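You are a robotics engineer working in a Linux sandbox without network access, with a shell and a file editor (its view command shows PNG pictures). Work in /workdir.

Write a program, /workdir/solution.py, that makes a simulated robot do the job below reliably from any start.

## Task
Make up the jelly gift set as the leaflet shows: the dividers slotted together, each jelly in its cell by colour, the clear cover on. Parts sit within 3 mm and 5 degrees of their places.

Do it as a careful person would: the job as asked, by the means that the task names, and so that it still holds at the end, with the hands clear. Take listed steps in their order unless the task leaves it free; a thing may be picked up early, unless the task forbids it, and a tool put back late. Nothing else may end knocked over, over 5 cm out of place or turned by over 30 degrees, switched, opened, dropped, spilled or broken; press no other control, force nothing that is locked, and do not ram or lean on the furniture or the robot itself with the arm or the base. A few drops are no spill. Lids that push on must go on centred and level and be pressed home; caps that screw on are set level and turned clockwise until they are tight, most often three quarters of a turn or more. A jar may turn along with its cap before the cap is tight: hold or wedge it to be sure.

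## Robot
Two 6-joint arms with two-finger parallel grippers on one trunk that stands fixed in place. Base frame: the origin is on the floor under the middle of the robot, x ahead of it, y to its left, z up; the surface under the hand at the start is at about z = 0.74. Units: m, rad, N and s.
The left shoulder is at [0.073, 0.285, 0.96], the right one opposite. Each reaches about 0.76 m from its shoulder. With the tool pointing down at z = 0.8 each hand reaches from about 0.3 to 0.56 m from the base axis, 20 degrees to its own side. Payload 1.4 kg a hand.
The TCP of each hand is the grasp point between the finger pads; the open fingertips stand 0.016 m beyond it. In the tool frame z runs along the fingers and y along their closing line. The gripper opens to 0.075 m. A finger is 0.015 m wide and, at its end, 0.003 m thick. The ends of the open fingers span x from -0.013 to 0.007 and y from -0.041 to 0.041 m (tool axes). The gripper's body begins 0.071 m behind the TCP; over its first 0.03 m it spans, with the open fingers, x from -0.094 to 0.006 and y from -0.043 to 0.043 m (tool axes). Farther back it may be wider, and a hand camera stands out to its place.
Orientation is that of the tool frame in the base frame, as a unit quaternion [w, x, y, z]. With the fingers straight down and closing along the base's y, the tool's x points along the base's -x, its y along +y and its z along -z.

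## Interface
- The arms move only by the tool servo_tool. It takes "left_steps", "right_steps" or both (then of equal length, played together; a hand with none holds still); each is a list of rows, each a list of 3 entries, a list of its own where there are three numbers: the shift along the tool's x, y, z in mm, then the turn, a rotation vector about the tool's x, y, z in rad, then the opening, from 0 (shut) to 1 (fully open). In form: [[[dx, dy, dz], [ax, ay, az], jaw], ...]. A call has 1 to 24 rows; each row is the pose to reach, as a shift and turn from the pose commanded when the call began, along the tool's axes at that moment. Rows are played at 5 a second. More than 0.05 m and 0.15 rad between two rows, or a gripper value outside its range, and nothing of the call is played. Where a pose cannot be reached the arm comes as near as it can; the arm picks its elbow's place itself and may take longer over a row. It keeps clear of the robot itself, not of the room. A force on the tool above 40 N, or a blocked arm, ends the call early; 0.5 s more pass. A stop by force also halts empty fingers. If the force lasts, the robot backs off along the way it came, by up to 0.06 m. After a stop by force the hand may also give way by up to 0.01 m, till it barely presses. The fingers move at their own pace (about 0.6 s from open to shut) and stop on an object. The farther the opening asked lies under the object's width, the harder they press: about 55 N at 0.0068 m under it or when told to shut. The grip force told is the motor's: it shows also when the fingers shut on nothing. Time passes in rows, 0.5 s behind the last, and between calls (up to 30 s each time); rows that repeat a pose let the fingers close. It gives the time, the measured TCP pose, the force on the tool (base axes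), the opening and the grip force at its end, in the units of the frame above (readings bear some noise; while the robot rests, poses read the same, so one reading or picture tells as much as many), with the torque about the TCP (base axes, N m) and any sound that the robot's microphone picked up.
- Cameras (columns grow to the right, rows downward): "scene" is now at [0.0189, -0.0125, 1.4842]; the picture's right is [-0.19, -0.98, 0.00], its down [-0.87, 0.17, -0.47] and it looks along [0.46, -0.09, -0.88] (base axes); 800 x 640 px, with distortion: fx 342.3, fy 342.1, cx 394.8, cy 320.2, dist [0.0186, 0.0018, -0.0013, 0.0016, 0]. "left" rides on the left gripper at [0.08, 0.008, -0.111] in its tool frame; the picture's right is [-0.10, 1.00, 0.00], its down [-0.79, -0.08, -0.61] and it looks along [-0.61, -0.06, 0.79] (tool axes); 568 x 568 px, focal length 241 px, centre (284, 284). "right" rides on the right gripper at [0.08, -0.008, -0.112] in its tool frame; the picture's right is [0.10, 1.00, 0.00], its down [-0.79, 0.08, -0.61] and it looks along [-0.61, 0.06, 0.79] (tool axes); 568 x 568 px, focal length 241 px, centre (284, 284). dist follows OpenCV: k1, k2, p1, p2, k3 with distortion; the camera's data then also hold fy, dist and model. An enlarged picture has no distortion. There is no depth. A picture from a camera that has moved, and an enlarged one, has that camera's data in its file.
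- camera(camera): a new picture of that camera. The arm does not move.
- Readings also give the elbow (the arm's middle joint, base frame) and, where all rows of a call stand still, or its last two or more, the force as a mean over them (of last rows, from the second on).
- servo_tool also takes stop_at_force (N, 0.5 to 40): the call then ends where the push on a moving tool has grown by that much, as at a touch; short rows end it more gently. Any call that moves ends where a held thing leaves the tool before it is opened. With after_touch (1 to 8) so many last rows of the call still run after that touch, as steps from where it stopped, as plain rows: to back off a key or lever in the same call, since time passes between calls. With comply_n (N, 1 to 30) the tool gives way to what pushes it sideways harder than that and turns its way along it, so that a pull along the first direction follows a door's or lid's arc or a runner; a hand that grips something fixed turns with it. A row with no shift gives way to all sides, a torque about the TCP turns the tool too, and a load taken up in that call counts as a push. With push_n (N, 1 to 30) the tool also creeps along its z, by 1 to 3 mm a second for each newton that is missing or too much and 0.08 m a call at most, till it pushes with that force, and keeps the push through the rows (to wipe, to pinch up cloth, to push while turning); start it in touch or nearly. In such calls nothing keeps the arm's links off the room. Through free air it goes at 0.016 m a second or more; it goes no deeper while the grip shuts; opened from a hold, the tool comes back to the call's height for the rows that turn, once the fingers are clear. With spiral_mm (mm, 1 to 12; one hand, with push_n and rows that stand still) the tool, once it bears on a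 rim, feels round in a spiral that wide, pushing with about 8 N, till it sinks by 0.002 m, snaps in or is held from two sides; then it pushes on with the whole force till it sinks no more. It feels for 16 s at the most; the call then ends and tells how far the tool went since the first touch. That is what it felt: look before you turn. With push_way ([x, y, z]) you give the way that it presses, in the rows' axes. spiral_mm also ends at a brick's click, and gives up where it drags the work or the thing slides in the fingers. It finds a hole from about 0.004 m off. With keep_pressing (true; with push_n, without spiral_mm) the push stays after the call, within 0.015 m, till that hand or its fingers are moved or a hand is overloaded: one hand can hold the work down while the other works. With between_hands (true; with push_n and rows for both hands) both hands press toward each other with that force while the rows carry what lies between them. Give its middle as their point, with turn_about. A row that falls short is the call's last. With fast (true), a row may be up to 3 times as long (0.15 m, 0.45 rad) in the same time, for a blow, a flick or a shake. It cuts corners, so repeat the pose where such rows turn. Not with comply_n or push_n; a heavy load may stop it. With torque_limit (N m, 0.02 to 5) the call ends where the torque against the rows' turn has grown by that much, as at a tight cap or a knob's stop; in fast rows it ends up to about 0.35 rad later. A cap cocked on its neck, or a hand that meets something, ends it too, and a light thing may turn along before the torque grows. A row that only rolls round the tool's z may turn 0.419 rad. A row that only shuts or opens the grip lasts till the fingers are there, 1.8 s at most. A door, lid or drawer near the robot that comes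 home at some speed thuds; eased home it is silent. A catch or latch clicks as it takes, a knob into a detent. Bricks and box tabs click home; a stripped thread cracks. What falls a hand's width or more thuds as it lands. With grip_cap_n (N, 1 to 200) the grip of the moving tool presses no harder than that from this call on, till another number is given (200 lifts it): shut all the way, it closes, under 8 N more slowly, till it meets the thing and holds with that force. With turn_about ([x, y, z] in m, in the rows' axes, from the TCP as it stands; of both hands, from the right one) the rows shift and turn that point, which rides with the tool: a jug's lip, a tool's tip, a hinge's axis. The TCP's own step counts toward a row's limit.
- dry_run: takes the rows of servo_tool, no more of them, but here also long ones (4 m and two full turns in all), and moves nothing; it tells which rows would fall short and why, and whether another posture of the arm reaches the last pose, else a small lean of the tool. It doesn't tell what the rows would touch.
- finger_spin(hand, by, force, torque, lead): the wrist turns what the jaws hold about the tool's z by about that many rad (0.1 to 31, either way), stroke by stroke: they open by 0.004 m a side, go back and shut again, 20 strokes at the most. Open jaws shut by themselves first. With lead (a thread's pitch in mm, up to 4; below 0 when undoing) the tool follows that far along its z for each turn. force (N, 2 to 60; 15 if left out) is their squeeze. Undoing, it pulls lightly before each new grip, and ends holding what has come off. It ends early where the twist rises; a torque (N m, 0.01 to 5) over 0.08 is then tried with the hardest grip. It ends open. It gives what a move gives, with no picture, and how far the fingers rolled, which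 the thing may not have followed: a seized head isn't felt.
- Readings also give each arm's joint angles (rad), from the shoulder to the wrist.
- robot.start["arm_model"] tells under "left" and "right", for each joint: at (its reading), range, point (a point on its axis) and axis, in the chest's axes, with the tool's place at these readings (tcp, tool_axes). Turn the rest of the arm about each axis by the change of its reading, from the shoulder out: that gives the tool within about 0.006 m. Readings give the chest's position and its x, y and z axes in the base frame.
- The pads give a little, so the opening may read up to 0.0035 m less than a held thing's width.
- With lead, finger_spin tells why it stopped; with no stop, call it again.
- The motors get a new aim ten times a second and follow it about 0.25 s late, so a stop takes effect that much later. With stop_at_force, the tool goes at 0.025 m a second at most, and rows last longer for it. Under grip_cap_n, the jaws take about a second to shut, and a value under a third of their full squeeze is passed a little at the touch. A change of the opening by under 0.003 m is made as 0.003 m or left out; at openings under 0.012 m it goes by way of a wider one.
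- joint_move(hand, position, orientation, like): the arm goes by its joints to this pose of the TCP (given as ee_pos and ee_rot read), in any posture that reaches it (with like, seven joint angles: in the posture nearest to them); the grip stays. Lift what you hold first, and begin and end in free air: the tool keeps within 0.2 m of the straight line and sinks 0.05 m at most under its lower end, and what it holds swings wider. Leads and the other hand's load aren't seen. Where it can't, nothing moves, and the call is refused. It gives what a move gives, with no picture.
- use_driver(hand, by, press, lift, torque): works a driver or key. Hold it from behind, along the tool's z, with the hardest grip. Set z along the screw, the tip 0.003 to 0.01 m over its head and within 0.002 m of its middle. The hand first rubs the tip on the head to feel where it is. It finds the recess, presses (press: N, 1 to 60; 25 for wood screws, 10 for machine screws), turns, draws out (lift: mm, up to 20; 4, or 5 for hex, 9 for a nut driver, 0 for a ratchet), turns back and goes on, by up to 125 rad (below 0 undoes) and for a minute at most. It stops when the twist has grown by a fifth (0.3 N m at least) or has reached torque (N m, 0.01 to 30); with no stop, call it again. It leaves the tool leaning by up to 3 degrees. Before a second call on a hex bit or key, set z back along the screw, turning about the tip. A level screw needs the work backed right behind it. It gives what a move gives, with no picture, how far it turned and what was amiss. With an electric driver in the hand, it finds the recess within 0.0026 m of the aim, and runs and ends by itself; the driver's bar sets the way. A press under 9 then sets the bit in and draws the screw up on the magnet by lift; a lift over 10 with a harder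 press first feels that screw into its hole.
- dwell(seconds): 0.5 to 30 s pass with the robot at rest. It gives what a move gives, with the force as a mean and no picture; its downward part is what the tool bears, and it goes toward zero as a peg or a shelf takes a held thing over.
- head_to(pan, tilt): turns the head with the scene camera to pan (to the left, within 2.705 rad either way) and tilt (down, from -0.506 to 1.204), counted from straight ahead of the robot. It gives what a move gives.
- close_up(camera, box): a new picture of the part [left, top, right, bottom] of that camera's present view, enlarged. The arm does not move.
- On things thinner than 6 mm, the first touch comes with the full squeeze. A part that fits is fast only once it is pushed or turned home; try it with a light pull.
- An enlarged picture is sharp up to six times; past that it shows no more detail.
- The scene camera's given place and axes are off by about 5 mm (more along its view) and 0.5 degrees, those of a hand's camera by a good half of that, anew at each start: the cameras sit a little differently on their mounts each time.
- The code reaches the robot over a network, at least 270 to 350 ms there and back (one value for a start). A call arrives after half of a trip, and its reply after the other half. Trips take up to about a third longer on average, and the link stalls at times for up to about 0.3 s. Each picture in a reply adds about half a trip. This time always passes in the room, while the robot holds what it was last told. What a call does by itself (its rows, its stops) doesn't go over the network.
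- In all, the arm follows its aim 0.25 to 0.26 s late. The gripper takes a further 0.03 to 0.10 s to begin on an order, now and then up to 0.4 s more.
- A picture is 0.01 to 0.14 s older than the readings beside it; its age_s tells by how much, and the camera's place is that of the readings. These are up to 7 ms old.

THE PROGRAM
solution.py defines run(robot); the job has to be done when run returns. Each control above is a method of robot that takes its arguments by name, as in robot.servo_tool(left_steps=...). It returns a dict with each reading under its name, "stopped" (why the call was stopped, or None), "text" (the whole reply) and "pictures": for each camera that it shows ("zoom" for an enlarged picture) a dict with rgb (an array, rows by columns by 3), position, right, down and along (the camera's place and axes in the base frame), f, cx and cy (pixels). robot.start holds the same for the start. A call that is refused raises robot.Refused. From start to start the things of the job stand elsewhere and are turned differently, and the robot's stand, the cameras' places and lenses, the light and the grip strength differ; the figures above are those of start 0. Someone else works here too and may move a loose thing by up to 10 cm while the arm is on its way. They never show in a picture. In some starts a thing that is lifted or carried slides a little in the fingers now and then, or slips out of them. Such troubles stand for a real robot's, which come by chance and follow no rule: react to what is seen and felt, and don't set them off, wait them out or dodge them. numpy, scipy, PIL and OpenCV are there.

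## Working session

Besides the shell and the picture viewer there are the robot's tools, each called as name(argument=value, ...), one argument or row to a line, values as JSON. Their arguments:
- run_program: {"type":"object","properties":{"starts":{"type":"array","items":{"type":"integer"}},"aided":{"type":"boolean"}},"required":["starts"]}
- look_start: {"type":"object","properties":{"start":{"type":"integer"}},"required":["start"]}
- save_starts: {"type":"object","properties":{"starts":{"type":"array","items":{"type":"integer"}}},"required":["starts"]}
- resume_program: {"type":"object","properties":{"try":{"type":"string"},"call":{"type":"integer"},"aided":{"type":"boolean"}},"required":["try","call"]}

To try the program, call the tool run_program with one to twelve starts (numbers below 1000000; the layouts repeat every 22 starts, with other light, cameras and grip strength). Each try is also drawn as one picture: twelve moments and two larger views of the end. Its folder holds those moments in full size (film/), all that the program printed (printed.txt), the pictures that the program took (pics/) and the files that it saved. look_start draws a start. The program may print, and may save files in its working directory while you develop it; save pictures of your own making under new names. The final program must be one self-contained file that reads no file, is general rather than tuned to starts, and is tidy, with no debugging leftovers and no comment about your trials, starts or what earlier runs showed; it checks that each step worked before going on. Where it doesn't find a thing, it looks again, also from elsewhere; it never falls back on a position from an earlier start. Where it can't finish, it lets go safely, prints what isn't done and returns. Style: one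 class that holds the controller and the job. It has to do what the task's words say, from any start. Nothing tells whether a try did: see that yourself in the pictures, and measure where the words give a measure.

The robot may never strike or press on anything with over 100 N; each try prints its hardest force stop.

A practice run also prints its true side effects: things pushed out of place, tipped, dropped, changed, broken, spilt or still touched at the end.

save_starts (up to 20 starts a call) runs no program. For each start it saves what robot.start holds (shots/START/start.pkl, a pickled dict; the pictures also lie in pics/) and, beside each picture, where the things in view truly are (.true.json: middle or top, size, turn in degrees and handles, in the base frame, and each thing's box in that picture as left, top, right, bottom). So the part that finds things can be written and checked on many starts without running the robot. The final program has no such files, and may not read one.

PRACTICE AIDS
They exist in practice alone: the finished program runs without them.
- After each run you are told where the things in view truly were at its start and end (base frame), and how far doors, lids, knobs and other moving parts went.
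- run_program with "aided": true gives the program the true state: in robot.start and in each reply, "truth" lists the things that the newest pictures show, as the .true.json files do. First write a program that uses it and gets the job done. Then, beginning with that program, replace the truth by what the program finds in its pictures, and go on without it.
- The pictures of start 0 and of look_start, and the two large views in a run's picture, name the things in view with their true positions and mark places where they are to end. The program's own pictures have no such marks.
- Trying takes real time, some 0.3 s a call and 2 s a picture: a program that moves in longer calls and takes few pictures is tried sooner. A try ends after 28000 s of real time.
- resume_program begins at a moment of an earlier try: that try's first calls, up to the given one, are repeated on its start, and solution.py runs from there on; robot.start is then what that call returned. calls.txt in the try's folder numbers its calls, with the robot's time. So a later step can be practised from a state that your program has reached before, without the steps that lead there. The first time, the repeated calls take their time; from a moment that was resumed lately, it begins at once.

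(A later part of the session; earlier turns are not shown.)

```bash
cd /workdir && cat src/3_vision.py src/4_search.py
```

```text
# ---------------------------------------------------------------- matching edges

LUMA_CHROMA = np.array([[0.2, 0.2, 0.2], [0.7, 0.0, -0.7], [-0.5, 1.0, -0.5]]) / TABLE_RGB
COMPASS = np.array([(np.cos(a), np.sin(a)) for a in np.arange(8) * np.pi / 4])
HORIZON = np.array([2, 4, 7, 11, 16, 23, 32, 45, 62]) * 1e-3


def pixels(view, points):
    """Where points in the camera's axes lie in its picture."""
    return view.centre + view.f * points[..., :2] / np.maximum(points[..., 2:], 1e-3)


def cast(eye, targets, bodies, shrink=0.0):
    """Follows rays from the eye through the targets into bodies, each (model, pose).

    Gives the depth of the first hit, as a share of the way to the target, its colour and
    normal, and whether it lies behind glass."""
    rays = targets - eye
    depth = (TABLE - 0.003 - eye[2]) / np.minimum(rays[:, 2], -1e-3)
    colour, facing = np.tile(TABLE_RGB, (len(rays), 1)), np.tile((0.0, 0.0, 1.0), (len(rays), 1))
    directions, glass = unit(rays), np.full(len(rays), np.inf)
    for shape, T in bodies:
        to_middle = moved(T, shape.middle) - eye
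        near = np.nonzero(np.linalg.norm(np.cross(directions, to_middle), axis=1) < shape.radius)[0]
        if not len(near):
            continue
        normals = shape.planes[:, :3] @ T[:3, :3].T
        rate = (normals @ rays[near].T + 1e-12).astype(np.float32)
        along = (normals @ (T[:3, 3] - eye) - shape.planes[:, 3] - shrink).astype(np.float32)[:, None] / rate
        entry = np.where(rate < 0, along, -np.inf)
        enter = np.maximum.reduceat(entry, shape.first)
        leave = np.minimum.reduceat(np.where(rate > 0, along, np.inf), shape.first)
        enter[(enter >= leave) | (enter < 0)] = np.inf
        glass[near] = np.minimum(glass[near], enter[shape.clear].min(0, initial=np.inf))
        enter[shape.clear] = np.inf
        hit = np.nonzero(enter.min(0) < depth[near])[0]
        solid, ray = enter[:, hit].argmin(0), near[hit]
        face = np.where(shape.owner[:, None] == solid, entry[:, hit], -np.inf).argmax(0)
        depth[ray], colour[ray], facing[ray] = enter[solid, hit], shape.colours[solid], normals[face]
    return depth, colour, facing, glass < (np.minimum(depth, 1) if shrink else depth)


def appearance(eye, targets, bodies, heights):
    """The colours seen toward the targets. A surface is the darker, the less of the sky it sees."""
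    depth, colour, facing, veiled = cast(eye, targets, bodies)
    points = eye + depth[:, None] * (targets - eye) + 0.0025 * facing
    around = height_at(heights, *(points[:, k, None, None] + np.outer(COMPASS[:, k], HORIZON) for k in (0, 1)))
    level = np.maximum(points[:, 2] - 0.012 * (facing[:, 2] < 0.5) * (points[:, 2] < TABLE + 0.035), TABLE + FLOOR)
    horizon = np.arctan(((around - level[:, None, None]) / HORIZON).max(2).clip(0))
    sky = facing[:, 2:] * np.cos(horizon) ** 2 + facing[:, :2] @ COMPASS.T * (np.pi / 2 - horizon - np.sin(2 * horizon) / 2)
    openness = np.minimum(sky.clip(0).mean(1) / (0.5 + 0.5 * facing[:, 2].clip(-0.5)), 1)
    darkest = np.where((colour == TABLE_RGB).all(1), 0.7, 0.34)
    colour *= ((0.87 + 0.1 * facing[:, 2]) * (darkest + (1 - darkest) * openness ** 2.5))[:, None]
    return colour + 0.32 * veiled[:, None] * (GLASS - colour)


def expected_edges(view, camera, shape, T, others, heights):
    """The points on a thing's edges that should show, with the change of colour across them."""
    eye, bodies = camera[:3, 3], [(shape, T), *others]
    points = moved(T, shape.points)
    across = np.cross(shape.tangents @ T[:3, :3].T, unit(points - eye))
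    local = moved(inverse(camera), points)
    spots = pixels(view, local)
    inside = (spots > 4).all(1) & (spots < view.size - 5).all(1) & (local[:, 2] > 0.02)
    chosen = np.nonzero(inside & (np.linalg.norm(across, axis=1) > 0.3))[0]
    depth, _, _, veiled = cast(eye, points[chosen], bodies, 1e-4)
    chosen = chosen[(depth > 1) & ~(veiled & shape.clear.any())]
    aside = unit(across[chosen]) * 3e-4
    sides = appearance(eye, np.vstack([points[chosen] + aside, points[chosen] - aside]), bodies, heights)
    contrast = np.subtract(*np.split(sides, 2)) @ LUMA_CHROMA.T
    clear = np.nan_to_num(np.linalg.norm(contrast, axis=1)) > 0.045
    chosen, aside, contrast = chosen[clear], aside[clear], contrast[clear]
    spots = spots[chosen]
    tangent = unit(pixels(view, moved(inverse(camera) @ T, (shape.points + 1e-4 * shape.tangents)[chosen])) - spots)
    normal = tangent[:, ::-1] * (1, -1)
    normal *= np.sign(((pixels(view, moved(inverse(camera), points[chosen] + aside)) - spots) * normal).sum(1))[:, None]
    x, y, z = local[chosen].T
    gain = np.c_[normal, -(normal[:, 0] * x + normal[:, 1] * y) / z] * (view.f / z)[:, None]
    gain = gain @ camera[:3, :3].T @ T[:3, :3]
    return Record(spots=spots, normal=normal, contrast=contrast, points=shape.points[chosen],
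                  jacobian=np.c_[gain, np.cross(shape.points[chosen], gain)])


def edge_candidates(view, edges, reach):
    """Along each point's normal, the offsets and strengths of the best fitting colour steps."""
    offsets = np.arange(-np.ceil(reach) - 1, np.ceil(reach) + 1.1, 0.5)
    line = edges.spots[:, None] + edges.normal[:, None] * offsets[:, None]
    tangent = (edges.normal[:, ::-1] * (1, -1))[:, None]
    profile = sum(cv2.remap(view.channels, (line + k * tangent).astype(np.float32), None, cv2.INTER_CUBIC,
                            borderMode=cv2.BORDER_REPLICATE) for k in (-1.5, 0, 1.5)) / 3
    change = (profile[:, 2:] - profile[:, :-2]) * 2.5
    response = np.maximum((change * unit(edges.contrast)[:, None]).sum(2), 1e-9)
    likeness = response / (np.linalg.norm(change, axis=2) + 1e-6)
    wanted = 0.015 + 0.2 * np.linalg.norm(edges.contrast, axis=1)[:, None]
    strength = (response ** 2 / (response ** 2 + wanted ** 2) * likeness ** 2)[:, 1:-1]
    before, here, after = response[:, :-2], response[:, 1:-1], response[:, 2:]
    strength *= (here > before) & (here >= after)
    place = offsets[2:-2] + 0.25 * (before - after) / np.minimum(before - 2 * here + after, -1e-9)
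    best = np.argsort(-strength, axis=1)[:, :int(2 + reach / 10)]
    return np.take_along_axis(place, best, 1), np.take_along_axis(strength, best, 1)


def align(view, edges, mean, root, spread):
    """Finds the step of a thing's pose that lays its edges best on the picture's.

    The prior is mean + root @ (unit noise). The search begins at many steps, drawn spread
    times as widely as the prior. Gives what the picture says of the step in information form."""
    J = edges.jacobian @ root
    width = np.percentile(np.linalg.norm(J, axis=1), 90) * spread
    places, strengths = edge_candidates(view, edges, np.clip(3 * width, 3, 90))
    prior = np.linalg.solve(root, mean)
    steps = np.random.default_rng(0).normal(size=(int(np.clip(12 * width, 1, 96)), 6)) * spread
    steps[0] = 0
    worth = min(0.5, 40 / len(J))
    blurs = np.geomspace(max(0.6 * width, 1.0), 0.7, 5 + int(3 * np.log1p(width)))
    for blur in blurs:
        misses = places - (steps @ J.T)[:, :, None]
        weights = strengths * np.exp(-0.5 * np.minimum((misses / blur) ** 2, 60))
        found = weights.sum(2)
        weights /= found[:, :, None] + 0.15
        gains = weights.sum(2) * worth / blur ** 2
        pull = (weights * places).sum(2) @ J * worth / blur ** 2 + prior
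        steps = np.linalg.solve((J.T * gains[:, None]) @ J + np.eye(6), pull[..., None])[..., 0]
    best = np.argmax(worth * np.log1p(found / 0.15).sum(1) - 0.25 * ((steps - prior) ** 2).sum(1))
    return Record(information=(edges.jacobian.T * gains[best]) @ edges.jacobian, found=found[best] > 0.2,
                  pull=np.linalg.solve(root.T, pull[best] - prior), width=width)


def view_of(picture):
    """A picture with its camera's stated pose and with the colour channels used for matching."""
    U, _, V = np.linalg.svd(np.array([picture["right"], picture["down"], picture["along"]]).T)
    rgb = np.asarray(picture["rgb"], np.float32)
    return Record(rgb=rgb, stated=pose(picture["position"], U @ V), f=picture["f"],
                  centre=np.array([picture["cx"], picture["cy"]]), size=np.array(rgb.shape[1::-1]),
                  channels=cv2.GaussianBlur(rgb @ LUMA_CHROMA.T.astype(np.float32), (0, 0), 0.7))


# ---------------------------------------------------------------- searching the table

CELL = 0.002
GRID = np.stack(np.meshgrid(np.arange(0.15, 0.95, CELL), np.arange(-0.72, 0.6, CELL), indexing="ij"), -1)
BARE_TABLE = np.full(GRID.shape[:2], TABLE, np.float32)
TINTS = {"table": TABLE_RGB, "shadow": 0.72 * TABLE_RGB, "floor": (60, 68, 48), "wood": (167, 145, 109),
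         "shaded wood": (125, 100, 64), "long": (55, 46, 37), "short": (91, 57, 36), "rack": (91, 68, 44),
         "bow": (166, 137, 71), **JELLY_RGB}
# For each kind: its tints, and the height, half length and half width of the patch that it makes.
PATCHES = {"tray": (("wood", "shaded wood", "bow"), 0.018, 0.119, 0.093),
           "cover": (("red", "bow"), 0.052, 0.007, 0.090),
           "short rack": (("rack", "short", "long"), 0.012, 0.062, 0.054),
           "long rack": (("rack", "short", "long"), 0.012, 0.062, 0.036),
           "long": (("long",), 0.025, 0.109, 0.005),
           "short": (("short",), 0.025, 0.082, 0.005),
           **{colour: ((colour,), JELLY_HEIGHT, 0.0225, 0.0225) for colour in JELLY_RGB}}


def from_above(image, view, camera, height):
    """Lays a picture on a level plane over the table; 0 where the plane is out of view."""
    points = np.dstack([GRID, np.full(GRID.shape[:2], TABLE + height)])
    return cv2.remap(image, pixels(view, moved(inverse(camera), points)).astype(np.float32), None, cv2.INTER_LINEAR)


def tints_of(view):
    """For each tint, how well each pixel has it, with the table taken for the white balance."""
    samples = view.rgb[::4, ::4].reshape(-1, 3)
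    grey = samples[np.ptp(samples, axis=1) <= np.maximum(0.27 * samples.max(1), np.ptp(samples, axis=1).min())]
    white = np.median(grey[grey.sum(1) >= 0.7 * np.percentile(grey.sum(1), 90)], axis=0) + 1
    axes = np.array([[0.15, 0.15, 0.15], [0.7, 0.0, -0.7], [-0.7, 1.4, -0.7]])
    seen, known = ((np.log(np.maximum(rgb, 0.2) + 0.3) @ axes.T).astype(np.float32)
                   for rgb in (cv2.GaussianBlur(view.rgb, (0, 0), 1.0) / white, list(TINTS.values()) / TABLE_RGB))
    scores = (2 * seen @ known.T - (known ** 2).sum(1)) / (2 * 0.04 ** 2)
    weights = np.exp(scores - scores.max(2, keepdims=True))
    return dict(zip(TINTS, np.moveaxis(weights / weights.sum(2, keepdims=True), 2, 0)))


def patches(kind, sights, count):
    """The most likely places (x, y, yaw) of a kind of thing in sights, each (view, camera, tints)."""
    names, height, length, width = PATCHES[kind]
    image = np.max([from_above(sum(tints[name] for name in names), view, camera, height)
                    for view, camera, tints in sights], axis=0)
    steps = np.arange(-(reach := int((np.hypot(length, width) + 0.02) / CELL)), reach + 1) * CELL
    x, y = np.meshgrid(steps, steps, indexing="ij")
    yaws = np.radians(np.arange(0, 1 if kind in JELLY_RGB else 180, 3))
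    scores = []
    for yaw in yaws:
        along, across = x * np.cos(yaw) + y * np.sin(yaw), y * np.cos(yaw) - x * np.sin(yaw)
        beyond = np.hypot(x, y) - length if kind in JELLY_RGB else np.maximum(abs(along) - length, abs(across) - width)
        inside, around = (beyond > -0.014) & (beyond < 0), (beyond > 0.003) & (beyond < 0.012)
        scores.append(cv2.filter2D(image, -1, inside / inside.sum() - around / around.sum(),
                                   borderType=cv2.BORDER_CONSTANT))
    best, yaw = np.max(scores, axis=0), yaws[np.argmax(scores, axis=0)]
    peaks = (best == ndimage.maximum_filter(best, 17)) & (best > 0.2)
    return np.c_[GRID[peaks], yaw[peaks]][np.argsort(-best[peaks])[:count]]


def ground_from(sights, bodies):
    """The height of what is not part of the job: the leaflet, other goods, the table's edge."""
    seen, bare, printed = np.zeros((3, *GRID.shape[:2]), bool)
    for view, camera, tints in sights:
        known = np.zeros(view.rgb.shape[:2], np.uint8)
        for shape, T in bodies:
            outline = pixels(view, moved(inverse(camera) @ T, np.vstack(shape.corners)))
            cv2.fillConvexPoly(known, cv2.convexHull(outline.astype(np.int32)), 1)
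        known = cv2.dilate(known, np.ones((15, 15))) > 0
        grey = np.log(cv2.GaussianBlur(view.rgb.mean(2), (0, 0), 0.6) + 10)
        lines = cv2.morphologyEx(grey, cv2.MORPH_BLACKHAT, np.ones((5, 5))) > 0.06
        paper = cv2.dilate(tints["table"], np.ones((25, 25))) > 0.8
        for total, image in ((seen, np.ones_like(known)), (bare, known | (tints["table"] + tints["shadow"] > 0.5)),
                             (printed, ndimage.maximum_filter(lines & paper & ~known, 3))):
            total |= from_above(image.astype(np.uint8), view, camera, 0.0) > 0
    ground = np.where(ndimage.binary_opening(~(seen & bare), iterations=3), TABLE + 0.02, TABLE).astype(np.float32)
    printed = ndimage.binary_opening(ndimage.binary_closing(printed, iterations=9), iterations=9)
    sheets, count = ndimage.label(printed)
    for sheet in (sheets == k + 1 for k in range(count)):
        if sheet.sum() * CELL ** 2 > 0.008:
            foot = cv2.fillConvexPoly(np.zeros(sheet.shape, np.uint8),
                                      cv2.convexHull(np.argwhere(sheet)[:, ::-1].astype(np.int32)), 1)
            behind = np.cumsum(np.maximum.accumulate(cv2.dilate(foot, np.ones((9, 9))), axis=0), axis=0)
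            ground = np.maximum(ground, (TABLE + np.minimum(1.3 * CELL * behind, 0.25)).astype(np.float32))
    return ground
```

```bash
cd /workdir && cat src/5_planning.py src/6_filter.py
```

```text
# ---------------------------------------------------------------- grasps and room for them

CLEARANCES = ((1, np.inf), (2, 4.0), (4, 1.5), (8, 0.4))  # mm, and the cost of having less
HOVER = 0.04


def height_map(ground, bodies):
    """The top of whatever stands on the table, at each millimetre."""
    heights = np.zeros(np.multiply(ground.shape, 2), np.float32)
    solids = [moved(T, corners) for shape, T in bodies for corners in shape.corners]
    for corners in sorted(solids, key=lambda corners: corners[:, 2].max()):
        outline = cv2.convexHull(((corners[:, :2] - GRID[0, 0]) * 16000)[:, ::-1].astype(np.int32))
        cv2.fillConvexPoly(heights, outline, corners[:, 2].max(), shift=4)
    return np.maximum(heights, cv2.resize(ground, heights.shape[::-1], interpolation=cv2.INTER_NEAREST))


def widened(heights, mm):
    return cv2.dilate(heights, cv2.getStructuringElement(cv2.MORPH_ELLIPSE, (2 * mm + 1,) * 2))


def height_at(heights, x, y):
    rows = np.clip((x - GRID[0, 0, 0]) * 1000 + 0.5, 0, heights.shape[0] - 1).astype(int)
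    columns = np.clip((y - GRID[0, 0, 1]) * 1000 + 0.5, 0, heights.shape[1] - 1).astype(int)
    return heights[rows, columns]


def depth_in(heights, poses, points):
    """For each pose, how deep the deepest of its points lies under the heights."""
    x, y, z = np.moveaxis(poses[:, :3, :3].astype(np.float32) @ points.T.astype(np.float32)
                          + poses[:, :3, 3:].astype(np.float32), 1, 0)
    return (height_at(heights, x, y) - z).max(1)


@cache
def gripper_points(width):
    """Points on the outside of the fingers, the gripper's body and its camera."""
    points = []
    for z in (*range(16, -12, -3), *range(-14, -64, -8)):
        back = np.interp(z, (-63, -35, 2, 16), (-80, -42.7, -16.5, -6.6))
        thick = np.interp(z, (-63, -5, 2, 16), (27, 7, 5.35, 2.8))
        points += [(x, side * (500 * width + y), z) for x in np.linspace(back, 6, 6) for y in (0, thick) for side in (-1, 1)]
    points += box(np.linspace(-94, 6, 8), np.linspace(-43, 43, 7), (-68,))
    points += box((6,), np.linspace(-43, 43, 7), np.linspace(-130, -80, 4))
    points += box(np.linspace(16, 76, 6), (-15, 0, 15), (-119,))
    camera = moved(pose((88, 0, -122), rotation((0, -0.656, 0))), box((-11, 0, 11), (-19, -6, 6, 19), (-11, 0, 11)))
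    return np.vstack([points, camera]) * 1e-3


def grasp_set(holds, turns, opening, release):
    """The grasps of a thing that looks the same in so many turns, and how much wider the fingers open.

    Each hold is (spot on the thing, that spot on the tool, width, heading, tilt in degrees, cost)."""
    spots, pads, widths, headings, tilts, costs = map(np.array, zip(*holds))
    tools = [tool_pose(spot, heading, np.radians(tilt)) @ pose(-pad)
             for spot, pad, heading, tilt in zip(spots, pads, headings, tilts)]
    return Record(tools=np.array(tools), widths=widths, costs=costs + (tilts / 40) ** 2, opening=opening, release=release,
                  turns=np.array([upright(0, 0, 0, 2 * np.pi * k / turns) for k in range(turns)]))


def divider_grasps(offsets):
    return grasp_set([((x, 0, 0.021), PAD, 0.003, 0, tilt, (x / 0.05) ** 2)
                      for x in offsets for tilt in range(-30, 56, 5)], 2, 0.014, 0.011)


PAD = (0, 0, 0.009)
WALL_SPOTS = [*product((-0.081, -0.027, 0.027, 0.081), (-0.083, 0.083), (0, np.pi)),
              *product((-0.11, 0.11), (-0.054, 0, 0.054), (-np.pi / 2, np.pi / 2))]
GRASPS = {"long": divider_grasps((-0.081, -0.054, -0.027, 0, 0.027, 0.054)),
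          "short": divider_grasps((-0.054, 0, 0.054)),
          "cover": grasp_set([((0, 0, z), PAD, width, heading, tilt, cost) for tilt in range(-20, 61, 5) for z, width, heading, cost
                              in ((0.0625, 0.0134, 0, 0), (0.064, 0.046, np.pi / 2, 1.5))], 2, 0.016, 0.014),
          "tray": grasp_set([((x, y, 0.027), PAD, 0.007, heading, tilt, 0)
                             for x, y, heading in WALL_SPOTS for tilt in range(0, 51, 10)], 1, 0.014, 0.012),
          **dict.fromkeys(JELLY_RGB, grasp_set([((0, 0, 0.0435), (-0.002, 0, 0.005), 0.045, 0, tilt, 0)
                                                for tilt in range(0, 61, 5)], 48, 0.011, 0.006))}


def footprint(shape):
    """Points all over the ground that a thing needs."""
    xs, ys = (np.linspace(-half, half, int(half / 0.004) + 2) for half in shape.high[:2])
    return np.array(box(xs, ys, (0.0,)))


def room_cost(levels, tools, width):
    """What it costs in clearance to have the gripper at each of these poses."""
    costs, tight = np.zeros(len(tools)), np.arange(len(tools))
    for (mm, cost), heights in zip(CLEARANCES[::-1], levels[::-1]):
        tight = tight[depth_in(heights, tools[tight], gripper_points(round(width, 4))) > -0.0005 * mm]
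        costs[tight] = cost
    return costs


def places():
    """The leaflet's steps, each a list of places in the tray."""
    def place(kind, x, y, yaw=0.0):
        return Record(kind=kind, T=upright(x * PITCH, y * PITCH, FLOOR, yaw))

    return [[place("long", 0, y) for y in (0.5, -0.5)],
            [place("short", x, 0, np.pi / 2) for x in (-1, 0, 1)],
            *([place(colour, column - 1.5, 1 - row) for column, colour in enumerate(colours)]
              for row, colours in enumerate(PATTERN)),
            [place("cover", 0, 0)]]


# ---------------------------------------------------------------- the controller and the job

SCENE_ERROR = np.array([0.005, 0.005, 0.008, 0.009, 0.009, 0.009])
MOUNT_ERROR = np.array([0.003, 0.003, 0.003, 0.005, 0.005, 0.005])
SHOULDER_ERROR = np.array([0.002, 0.002, 0.002, 0.005, 0.005, 0.005])
LINK_ERROR = np.array([0.0007, 0.0007, 0.0007, 0.003, 0.003, 0.003])
JOINT_OFFSET = np.array([0.015, 0.015, 0.02, 0.035, 0.035, 0.035])
JOINT_PLAY = np.array([0.0014, 0.0005, 0.0004, 0.0008, 0.0008, 0.0008])
JOINT_SAG = np.array([0.0, 0.015, 0.015, 0.015, 0.015, 0.0])
SUPPORT, DOUBT = 0.45, 0.25  # shares of a thing's edges: enough to learn from, too few to be there
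FIT = 0.7  # share of the allowed error within which a part counts as in its place
EASY, DETOUR_COST = 9.0, 1.0
PARTS = {"tray": 1, "cover": 1, "short rack": 1, "long rack": 1, "short": 3, "long": 2, **dict.fromkeys(JELLY_RGB, 2)}
OPEN, TOUCH = 0.075, 25
WATCHING = {"left": tool_pose((0.34, 0.4, 1.11), -0.45, 0.72), "right": tool_pose((0.24, -0.49, 1.035), 0.3, 0.75)}
ASIDE = {"left": tool_pose((0.3, 0.47, 0.88), 0.6, 0.2), "right": tool_pose((0.3, -0.58, 0.88), -0.85, 0.2)}
TRAINING = ((0.0, 0.1, 0.92), (0.6, 0.35, 0.9), (-0.7, 0.35, 0.89), (0.0, 0.7, 0.88))  # turn, tilt, height
FINGERTIP_BOX = [195, 235, 375, 345]
GRIPPED = np.array([0.0006, 0.0002, 0.0006, 0.003, 0.004, 0.003])
SLIDE = np.array([0.003, 0.0, 0.003, 0.0, 0.05, 0.0])
SLOTTED = np.array([0.0004, 0.0004, 0.0015, 0.015, 0.015, 0.003])
STOOD = np.array([0.002, 0.002, 0.0003, 0.01, 0.01, 0.001])


def require(condition, trouble):
    if not condition:
        raise RuntimeError(trouble)


def flat(shift, turn):
    """The uncertainty of a thing that stands on something level."""
    return np.array([shift, shift, 1e-4, 3e-4, 3e-4, turn])


class GiftSet:
    """Drives the robot and does the job."""

    def __init__(self, robot):
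        self.robot = robot
        self.mean, self.covariance = np.zeros(0), np.zeros((0, 0))
        self.scene_states = self.new_states(SCENE_ERROR)
        self.arms = {hand: self.new_arm(hand) for hand in SIDE}
        self.roster = [self.new_thing(kind) for kind, count in PARTS.items() for _ in range(count)]
        self.tray, self.steps = self.roster[0], places()
        self.ground = BARE_TABLE
        self.lenses = {camera: view_of(picture) for camera, picture in robot.start["pictures"].items()}
        self.note(robot.start)
        for hand, arm in self.arms.items():
            arm.command, arm.camera = arm.read, inverse(arm.read) @ self.lenses[hand].stated

    @property
    def things(self):
        return [thing for thing in self.roster if thing.found]

    def bodies(self, without=None):
        return [(thing.shape, self.where(thing)) for thing in self.things if thing is not without]

    @property
    def load(self):
        return next((arm.held for arm in self.arms.values() if arm.held), None)

    def holder(self, thing):
        return next((arm for arm in self.arms.values() if arm.held is thing), None)

    # ------------------------------------------------------------ the filter

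    def new_states(self, sigmas):
        states = len(self.mean) + np.arange(len(sigmas))
        self.mean, self.covariance = np.pad(self.mean, (0, len(states))), np.pad(self.covariance, (0, len(states)))
        self.covariance[states, states] = np.square(sigmas)
        return states

    def new_arm(self, hand):
        """An arm whose links, joints and camera all lie a little off from what is read."""
        links = [self.new_states(np.r_[LINK_ERROR, offset, play, sag])
                 for offset, play, sag in zip(JOINT_OFFSET, JOINT_PLAY, JOINT_SAG)]
        return Record(hand=hand, kind="arm", q=np.zeros(6), jaw=1.0, moves=5, held=None, parked=False, trained=False,
                      links=links, offsets=np.array(links)[:, 6], play=np.array(links)[:, 7],
                      base=self.new_states(SHOULDER_ERROR), mount=self.new_states(MOUNT_ERROR))

    def new_thing(self, kind, parent=None, T=upright(0, 0, 0, -0.9)):
        return Record(kind=kind, shape=SHAPES[kind], parent=parent, T=T, found=False, support=None,
                      states=self.new_states(np.full(6, 1e-4)))

    def restate(self, thing, T, sigmas, parent=None):
        """Forgets where a thing was: it is now at about T, and rides on the parent."""
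        thing.parent, thing.T = parent, inverse(self.where(parent)) @ T
        self.mean[thing.states] = self.covariance[thing.states] = self.covariance[:, thing.states] = 0
        self.loosen(thing, sigmas)

    def loosen(self, thing, sigmas):
        """Allows that a thing has moved. For a held thing, the sigmas are about the tool's axes."""
        root = (adjoint(inverse(thing.T)) if self.holder(thing) else np.eye(6)) * sigmas
        self.covariance[np.ix_(thing.states, thing.states)] += root @ root.T

    def note(self, reply):
        """Takes in the readings of a reply. A joint that has moved lies anew in its play."""
        for hand, arm in self.arms.items():
            if hand + "_ee_pos" not in reply:
                continue
            q = np.delete(reply[hand + "_joint angles"], 2)
            kept = 0.9 * np.exp(-abs(q - arm.q) / 0.003)
            self.mean[arm.play] *= kept
            self.covariance[arm.play] *= kept[:, None]
            self.covariance[:, arm.play] *= kept
            self.covariance[arm.play, arm.play] += (1 - kept ** 2) * JOINT_PLAY ** 2
            w, *xyz = reply[hand + "_ee_rot"]
            turn = unit(np.array(xyz)) * 2 * np.arctan2(np.linalg.norm(xyz), w)
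            arm.q, arm.read = q, pose(reply[hand + "_ee_pos"], rotation(turn))
            arm.width, arm.force = reply[hand + "_width"], np.array(reply[hand + "_contact_force"])

    def arm_chain(self, arm, q):
        """The steps from the base to the tool, each (pose, states, how the states nudge it)."""
        links = [pose(shoulder(arm.hand)), *link_poses(arm.hand, q)]
        chain = [(links[0], arm.base, np.eye(6))]
        for k, axis in enumerate(JOINT_AXES):
            lever = np.cross(links[k + 1][:3, axis], links[-1][:3, 3] - links[k + 1][:3, 3])[2]
            effect = np.c_[np.eye(6), np.outer(np.eye(6)[3 + axis], (1, 1, lever))]
            chain.append((inverse(links[k]) @ links[k + 1], arm.links[k], effect))
        return chain + [(inverse(links[-2]) @ links[-1], [], np.zeros((6, 0)))]

    def chain(self, thing):
        if thing is None:
            return []
        if thing.kind == "arm":
            rest = inverse(link_poses(thing.hand, thing.q)[-1]) @ thing.read
            return self.arm_chain(thing, thing.q) + [(rest, [], np.zeros((6, 0)))]
        return self.chain(thing.parent) + [(thing.T, thing.states, np.eye(6))]

    @staticmethod
    def follow(chain, x):
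        """The pose at a chain's end for the state x, and how a change of x steps it."""
        T, H = np.eye(4), np.zeros((6, len(x)))
        for fixed, states, effect in chain:
            link = fixed @ nudge(effect @ x[states])
            T, H = T @ link, adjoint(inverse(link)) @ H
            H[:, states] += effect
        return T, H

    def where(self, thing):
        return self.follow(self.chain(thing), self.mean)[0]

    def eye(self, view):
        return self.follow(view.chain, self.mean)[0]

    def screens(self, view, thing):
        """What may hide a thing or lie behind it in a view."""
        bodies = self.bodies(without=thing)
        if thing.kind == "fingertips":
            return bodies
        for arm in self.arms.values():
            links = link_poses(arm.hand, arm.q)[:-1] + [self.where(arm)]
            bodies.append((gripper_model(round(arm.width, 3)), links[-1]))
            if view.arm is not arm:
                bodies += [(shape, links[k]) for k, shape in ARM_LINKS.items()]
        return bodies

    def observe(self, view, thing, spread=1.0):
        """Matches a thing in a view, and learns from it if enough of its edges are there.

        Gives the share of the edges that was found, or None if the view doesn't show the thing."""
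        chain, others = self.chain(thing), self.screens(view, thing)
        standing = [other for other in (thing, *self.things) if other.kind not in ("cover", "fingertips") and not self.holder(other)]
        heights = widened(height_map(BARE_TABLE, [(other.shape, self.where(other)) for other in standing]), 1)
        floor = np.diag(np.repeat((1e-4, 1e-4 / thing.shape.radius), 3) ** 2)
        x = self.mean
        while True:
            (camera, Hc), (T, H) = self.follow(view.chain, x), self.follow(chain, x)
            H = H - adjoint(inverse(T) @ camera) @ Hc
            cross = self.covariance @ H.T
            S, mean = H @ cross + 1e-12 * np.eye(6), H @ (self.mean - x)
            edges = expected_edges(view, camera, thing.shape, T, others, heights)
            if len(edges.spots) < 20:
                return None
            match = align(view, edges, mean, np.linalg.cholesky(S), spread)
            soften = np.linalg.inv(np.eye(6) + match.information @ floor)
            information = soften @ match.information
            gain = cross @ np.linalg.inv(np.eye(6) + information @ S)
            x = self.mean + gain @ (soften @ match.pull - information @ mean)
            if match.width < 1:
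                break
            spread *= max(0.2, 0.5 / match.width)
        share = np.average(match.found, weights=np.minimum(np.linalg.norm(edges.contrast, axis=1), 0.25))
        if share >= SUPPORT:
            covariance = self.covariance - gain @ information @ cross.T
            self.mean, self.covariance = x, (covariance + covariance.T) / 2
        return share

    def observe_any(self, thing, views, hypotheses):
        """Tries hypotheses, each (function that sets it up, handicap), and keeps the one that the views fit best."""
        before, outcomes = (self.mean, self.covariance, thing.parent, thing.T), []
        for (set_up, handicap), first in product(hypotheses, range(len(views))):
            self.mean, self.covariance, thing.parent, thing.T = before[0].copy(), before[1].copy(), *before[2:]
            set_up()
            shares = [self.observe(view, thing) for view in views[first:] + views[:first]]
            outcomes.append((sum(filter(None, shares)) - handicap, shares, self.mean, self.covariance, thing.parent, thing.T))
        _, shares, self.mean, self.covariance, thing.parent, thing.T = max(outcomes, key=lambda outcome: outcome[0])
        return shares
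```

```bash
cd /workdir && cat src/7a_sensing.py src/7b_choosing.py
```

```text
    # ------------------------------------------------------------ looking

    def picture(self, camera, part=None):
        """A view tied to its camera. A hand's picture also tells the hand's place most exactly."""
        reply = self.robot.close_up(camera=camera, box=part) if part else self.robot.camera(camera=camera)
        view = view_of(reply["pictures"]["zoom" if part else camera])
        view.arm, view.chain = self.arms.get(camera), [(view.stated, self.scene_states, np.eye(6))]
        if view.arm:
            view.arm.read = view.stated @ inverse(view.arm.camera)
            view.chain = self.chain(view.arm) + [(view.arm.camera, view.arm.mount, np.eye(6))]
        return view

    def close_up(self, camera, points):
        """An enlarged picture that holds these points."""
        lens, arm = self.lenses[camera], self.arms.get(camera)
        eye = self.where(arm) @ arm.camera if arm else lens.stated
        spots = np.clip(pixels(lens, moved(inverse(eye), points)), 0, lens.size)
        low = np.minimum(spots.min(0), lens.size - 60)
        return self.picture(camera, np.r_[low, np.maximum(spots.max(0), low + 60)].astype(int).tolist())

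    def side_views(self, spot):
        """Enlarged pictures of a spot from the head and from the hands that watch."""
        cameras = ["scene"] + [hand for hand, arm in self.arms.items() if arm.parked and arm.trained and not arm.held]
        return [self.close_up(camera, spot + 0.13 * np.vstack([np.eye(3), -np.eye(3)])) for camera in cameras]

    def study(self, views):
        """Matches all things in the views, the large and near ones first, and notes their best support."""
        shares = {id(thing): [] for thing in self.things}
        for view in views:
            eye = self.eye(view)[:3, 3]
            for thing in sorted(self.things, key=lambda t: np.linalg.norm(self.where(t)[:3, 3] - eye) / t.shape.radius):
                if thing is not self.load:
                    shares[id(thing)].append(self.observe(view, thing))
        if thing := self.load:
            slides = [(lambda: None, 0)] + [(lambda: self.loosen(thing, SLIDE), 0.15)] * (len(views) > 1)
            shares[id(thing)] = self.observe_any(thing, views, slides)
        for thing in self.things:
            thing.support = max((share for share in shares[id(thing)] if share is not None), default=None)

    def in_tray(self, point):
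        return self.tray.found and (abs(moved(inverse(self.where(self.tray)), point)[:2]) < (0.11, 0.083)).all()

    def search(self, thing, sights):
        """Tries the patches that look like a thing, and a divider's rack, until one has its edges."""
        guesses = list(patches(thing.kind, sights, 5))
        for rack in (self.where(other) for other in self.things if other.kind == thing.kind + " rack"):
            slots = 0.036 * (np.arange(PARTS[thing.kind]) - (PARTS[thing.kind] - 1) / 2)
            guesses[:0] = [(*moved(rack, (0, y, 0))[:2], yaw_of(rack)) for y in slots]
        others = [self.where(other) for other in self.things if other.kind.split()[-1] == thing.kind.split()[-1]]
        before = yaw_of(self.where(thing))

        def taken(T):
            return any((abs((inverse(other) @ T)[:2, 3]) < thing.shape.high[:2] + 0.01).all() for other in others)

        for x, y, yaw in guesses:
            inside = self.in_tray((x, y, TABLE))
            height = FLOOR if inside else RACK_FLOOR if thing.kind in DIVIDERS else 0.0
            T = upright(x, y, TABLE + height, before + wrapped(yaw - before, np.pi))
            if taken(T):
                continue
            self.restate(thing, T, flat(0.1, 1e-3 if thing.kind in JELLY_RGB else 0.7), self.tray if inside else None)
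            off_centre = [abs(pixels(view, moved(inverse(camera), T[:3, 3])) / view.size - 0.5).max()
                          for view, camera, _ in sights]
            share = self.observe(sights[np.argmin(off_centre)][0], thing, spread=0.05)
            if (share or 0) >= SUPPORT and not taken(self.where(thing)):
                thing.found, thing.home = True, self.where(thing)
                return

    def take_stock(self, views):
        """Checks that each thing is where it was, and searches for those that are not."""
        tints = [tints_of(view) for view in views]
        for thing in self.roster:
            if thing.found and not self.holder(thing) and not (thing.kind in DIVIDERS and self.seated(thing)):
                self.loosen(thing, flat(0.001, 0.005))
                shares = [share for view in views if (share := self.observe(view, thing)) is not None]
                thing.found = max(shares, default=1) > DOUBT
            if not thing.found:
                self.search(thing, [(view, self.eye(view), tint) for view, tint in zip(views, tints)])
        return [(view, self.eye(view), tint) for view, tint in zip(views, tints)]

    def survey(self):
        """Takes stock with the arms out of the way."""
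        for arm in self.arms.values():
            self.park(arm)
        views = [self.close_up("scene", box((0.2, 0.82), ys, (TABLE + 0.02,))) for ys in ((-0.15, 0.47), (-0.64, -0.05))]
        self.ground = ground_from(self.take_stock(views), self.bodies())

    # ------------------------------------------------------------ choosing

    def levels(self, without):
        heights = height_map(self.ground, self.bodies(without))
        return [widened(heights, mm) for mm, _ in CLEARANCES]

    def reach_costs(self, tools):
        """For each arm, a cost that grows toward the joints' limits, at these poses or a little above."""
        margins = np.array([[joint_margin(joints_for(hand, raised(tools, height)) - self.mean[arm.offsets])
                             for hand, arm in self.arms.items()] for height in (0, HOVER)]).min(0)
        return np.where(margins > 0.03, 0.2 / np.maximum(margins, 0.03), np.inf)

    def hold_costs(self, kind, T, levels, releasing=False):
        """By arm, grasp and turn, the cost of having the hand at a thing that stands at T."""
        grasps = GRASPS[kind]
        tools = T @ grasps.turns @ grasps.tools[:, None]
        costs = self.reach_costs(tools)
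        for width in set(grasps.widths):
            chosen = np.isfinite(costs).any(0) & (grasps.widths == width)[:, None]
            costs[:, chosen] += room_cost(levels, tools[chosen], width + (grasps.release if releasing else grasps.opening))
        return costs

    def transfer(self, thing, picks, puts, goal, base=None):
        """The cheapest way to take a thing to a goal, which is given relative to a base."""
        grasps = GRASPS[thing.kind]
        total = grasps.costs + picks.min(2) + puts.min(2)
        best = side, grasp = np.unravel_index(total.argmin(), total.shape)
        before, after = grasps.turns[picks[best].argmin()], grasps.turns[puts[best].argmin()]
        only = np.full(picks.shape, np.inf)
        only[best][picks[best].argmin()] = 0
        return Record(thing=thing, arm=list(self.arms.values())[side], cost=total[best], width=grasps.widths[grasp],
                      grip=before @ grasps.tools[grasp], goal=goal @ after @ inverse(before), base=base, picks=only)

    def pick_costs(self, thing, levels):
        arm = self.holder(thing)
        return arm.way.picks if arm else self.hold_costs(thing.kind, self.where(thing), levels)

    def detour(self, thing, picks, puts, levels):
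        """The first leg of the cheapest way by a free spot on the table, where the grasp can change."""
        yaws = (0,) if thing.kind in JELLY_RGB else np.radians(range(0, 180, 15))
        spots = np.array([upright(x, y, TABLE, yaw) for x in np.arange(0.3, 0.63, 0.02)
                          for y in np.arange(-0.5, 0.35, 0.02) for yaw in yaws])
        spots = spots[depth_in(widened(levels[-1], 6), spots, footprint(thing.shape)) < 0.001]
        best = Record(cost=np.inf)
        for spot in spots[np.random.default_rng(0).permutation(len(spots))[:80]]:
            there = self.hold_costs(thing.kind, spot, levels)
            leg = self.transfer(thing, picks, there, spot)
            leg.cost += self.transfer(thing, there, puts, spot).cost + DETOUR_COST
            best = min(best, leg, key=lambda way: way.cost)
        return best

    def misfit(self, thing, place):
        """How far a thing is from a place, as a share of what is allowed."""
        T = inverse(self.where(self.tray) @ place.T) @ self.where(thing)
        turn = lean_of(T) if thing.kind in JELLY_RGB else np.hypot(lean_of(T), wrapped(yaw_of(T), np.pi))
        return max(np.linalg.norm(moved(T, thing.shape.middle) - thing.shape.middle) / 0.003, turn / np.radians(5))

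    def seated(self, thing):
        return any(place.kind == thing.kind and self.misfit(thing, place) < FIT for step in self.steps for place in step)

    def open_places(self):
        """What is left to fill, step by step."""
        steps = [[place for place in step
                  if not any(thing.kind == place.kind and self.misfit(thing, place) < FIT for thing in self.things)]
                 for step in self.steps]
        return [step for step in steps if step]

    def way_to(self, place, detours):
        """The cheapest way to bring a fitting thing to a place. One that is nearly there goes first."""
        loose = [thing for thing in self.things if thing.kind == place.kind and not self.seated(thing)]
        ways = [Record(cost=np.inf)]
        for thing in [thing for thing in loose if self.misfit(thing, place) < 8] or loose:
            if self.load and self.load is not thing:
                continue
            levels = self.levels(without=thing)
            picks = self.pick_costs(thing, levels)
            puts = self.hold_costs(thing.kind, self.where(self.tray) @ place.T, levels, releasing=True)
            ways.append(self.transfer(thing, picks, puts, place.T, self.tray))
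            if detours and thing.kind not in DIVIDERS and np.isfinite(picks.min() + puts.min()):
                ways.append(self.detour(thing, picks, puts, levels))
        return min(ways, key=lambda way: way.cost)

    def next_way(self, step):
        """Fills a step from its far end, so that the hand needn't reach over what is already in."""
        tray = self.where(self.tray)
        step = sorted(step, key=lambda place: -np.linalg.norm((tray @ place.T)[:3, 3] - shoulder("right")))
        ways = []
        for detours, place in product((False, True), step):
            ways.append(self.way_to(place, detours))
            if ways[-1].cost < EASY:
                break
        return min(ways, key=lambda way: way.cost)

    def plan(self, steps):
        return (len(steps) == len(self.steps) and not self.load and self.better_stand()) or self.next_way(steps[0])

    def better_stand(self):
        """A way to draw the tray a little, if the places that are left are hard to reach where it is."""
        now, levels = self.where(self.tray), self.levels(without=self.tray)
        shifts = [(x, y) for x, y in product(np.arange(-3, 4) * 0.013, repeat=2) if np.hypot(x, y) < 0.042]
        stands = np.array([now] + [pose((x, y, 0)) @ self.tray.home @ upright(0, 0, 0, yaw)
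                                   for x, y in shifts for yaw in np.radians(range(-24, 25, 8))])
        steps = np.array([step_between(now, stand) for stand in stands])
        costs = 2 + 20 * np.linalg.norm(steps[:, :2], axis=1) + 2 * abs(steps[:, 5])
        for share in (0.5, 1):
            passed = np.array([now @ nudge(share * step) for step in steps])
            costs[depth_in(levels[1], passed, footprint(self.tray.shape)) > 0.03] = np.inf
        costs[0] = 0
        for place in sum(self.open_places(), []):
            costs += np.minimum(self.place_costs(place, stands), 40) * (0.3 if place.kind in JELLY_RGB else 1)
        picks = self.hold_costs("tray", now, levels)
        for k in np.argsort(costs)[:np.sum(costs < costs[0])]:
            way = self.transfer(self.tray, picks, self.hold_costs("tray", stands[k], levels), stands[k])
            if way.cost < EASY:
                return way

    def place_costs(self, place, stands):
        """Roughly what it would cost to fill a place, for each of these poses of the tray."""
        grasps, thinned = GRASPS[place.kind], 3 if place.kind in JELLY_RGB else 1
        tools = stands[:, None, None] @ place.T @ grasps.turns[::thinned] @ grasps.tools[:, None]
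        picks = [self.hold_costs(thing.kind, self.where(thing), self.levels(thing)).min(2)[:, None] for thing in self.things
                 if thing.kind == place.kind not in JELLY_RGB and thing.parent is None]
        return np.max([(grasps.costs + pick + self.reach_costs(tools).min(3)).min((0, 2)) for pick in picks or [0]], axis=0)
```

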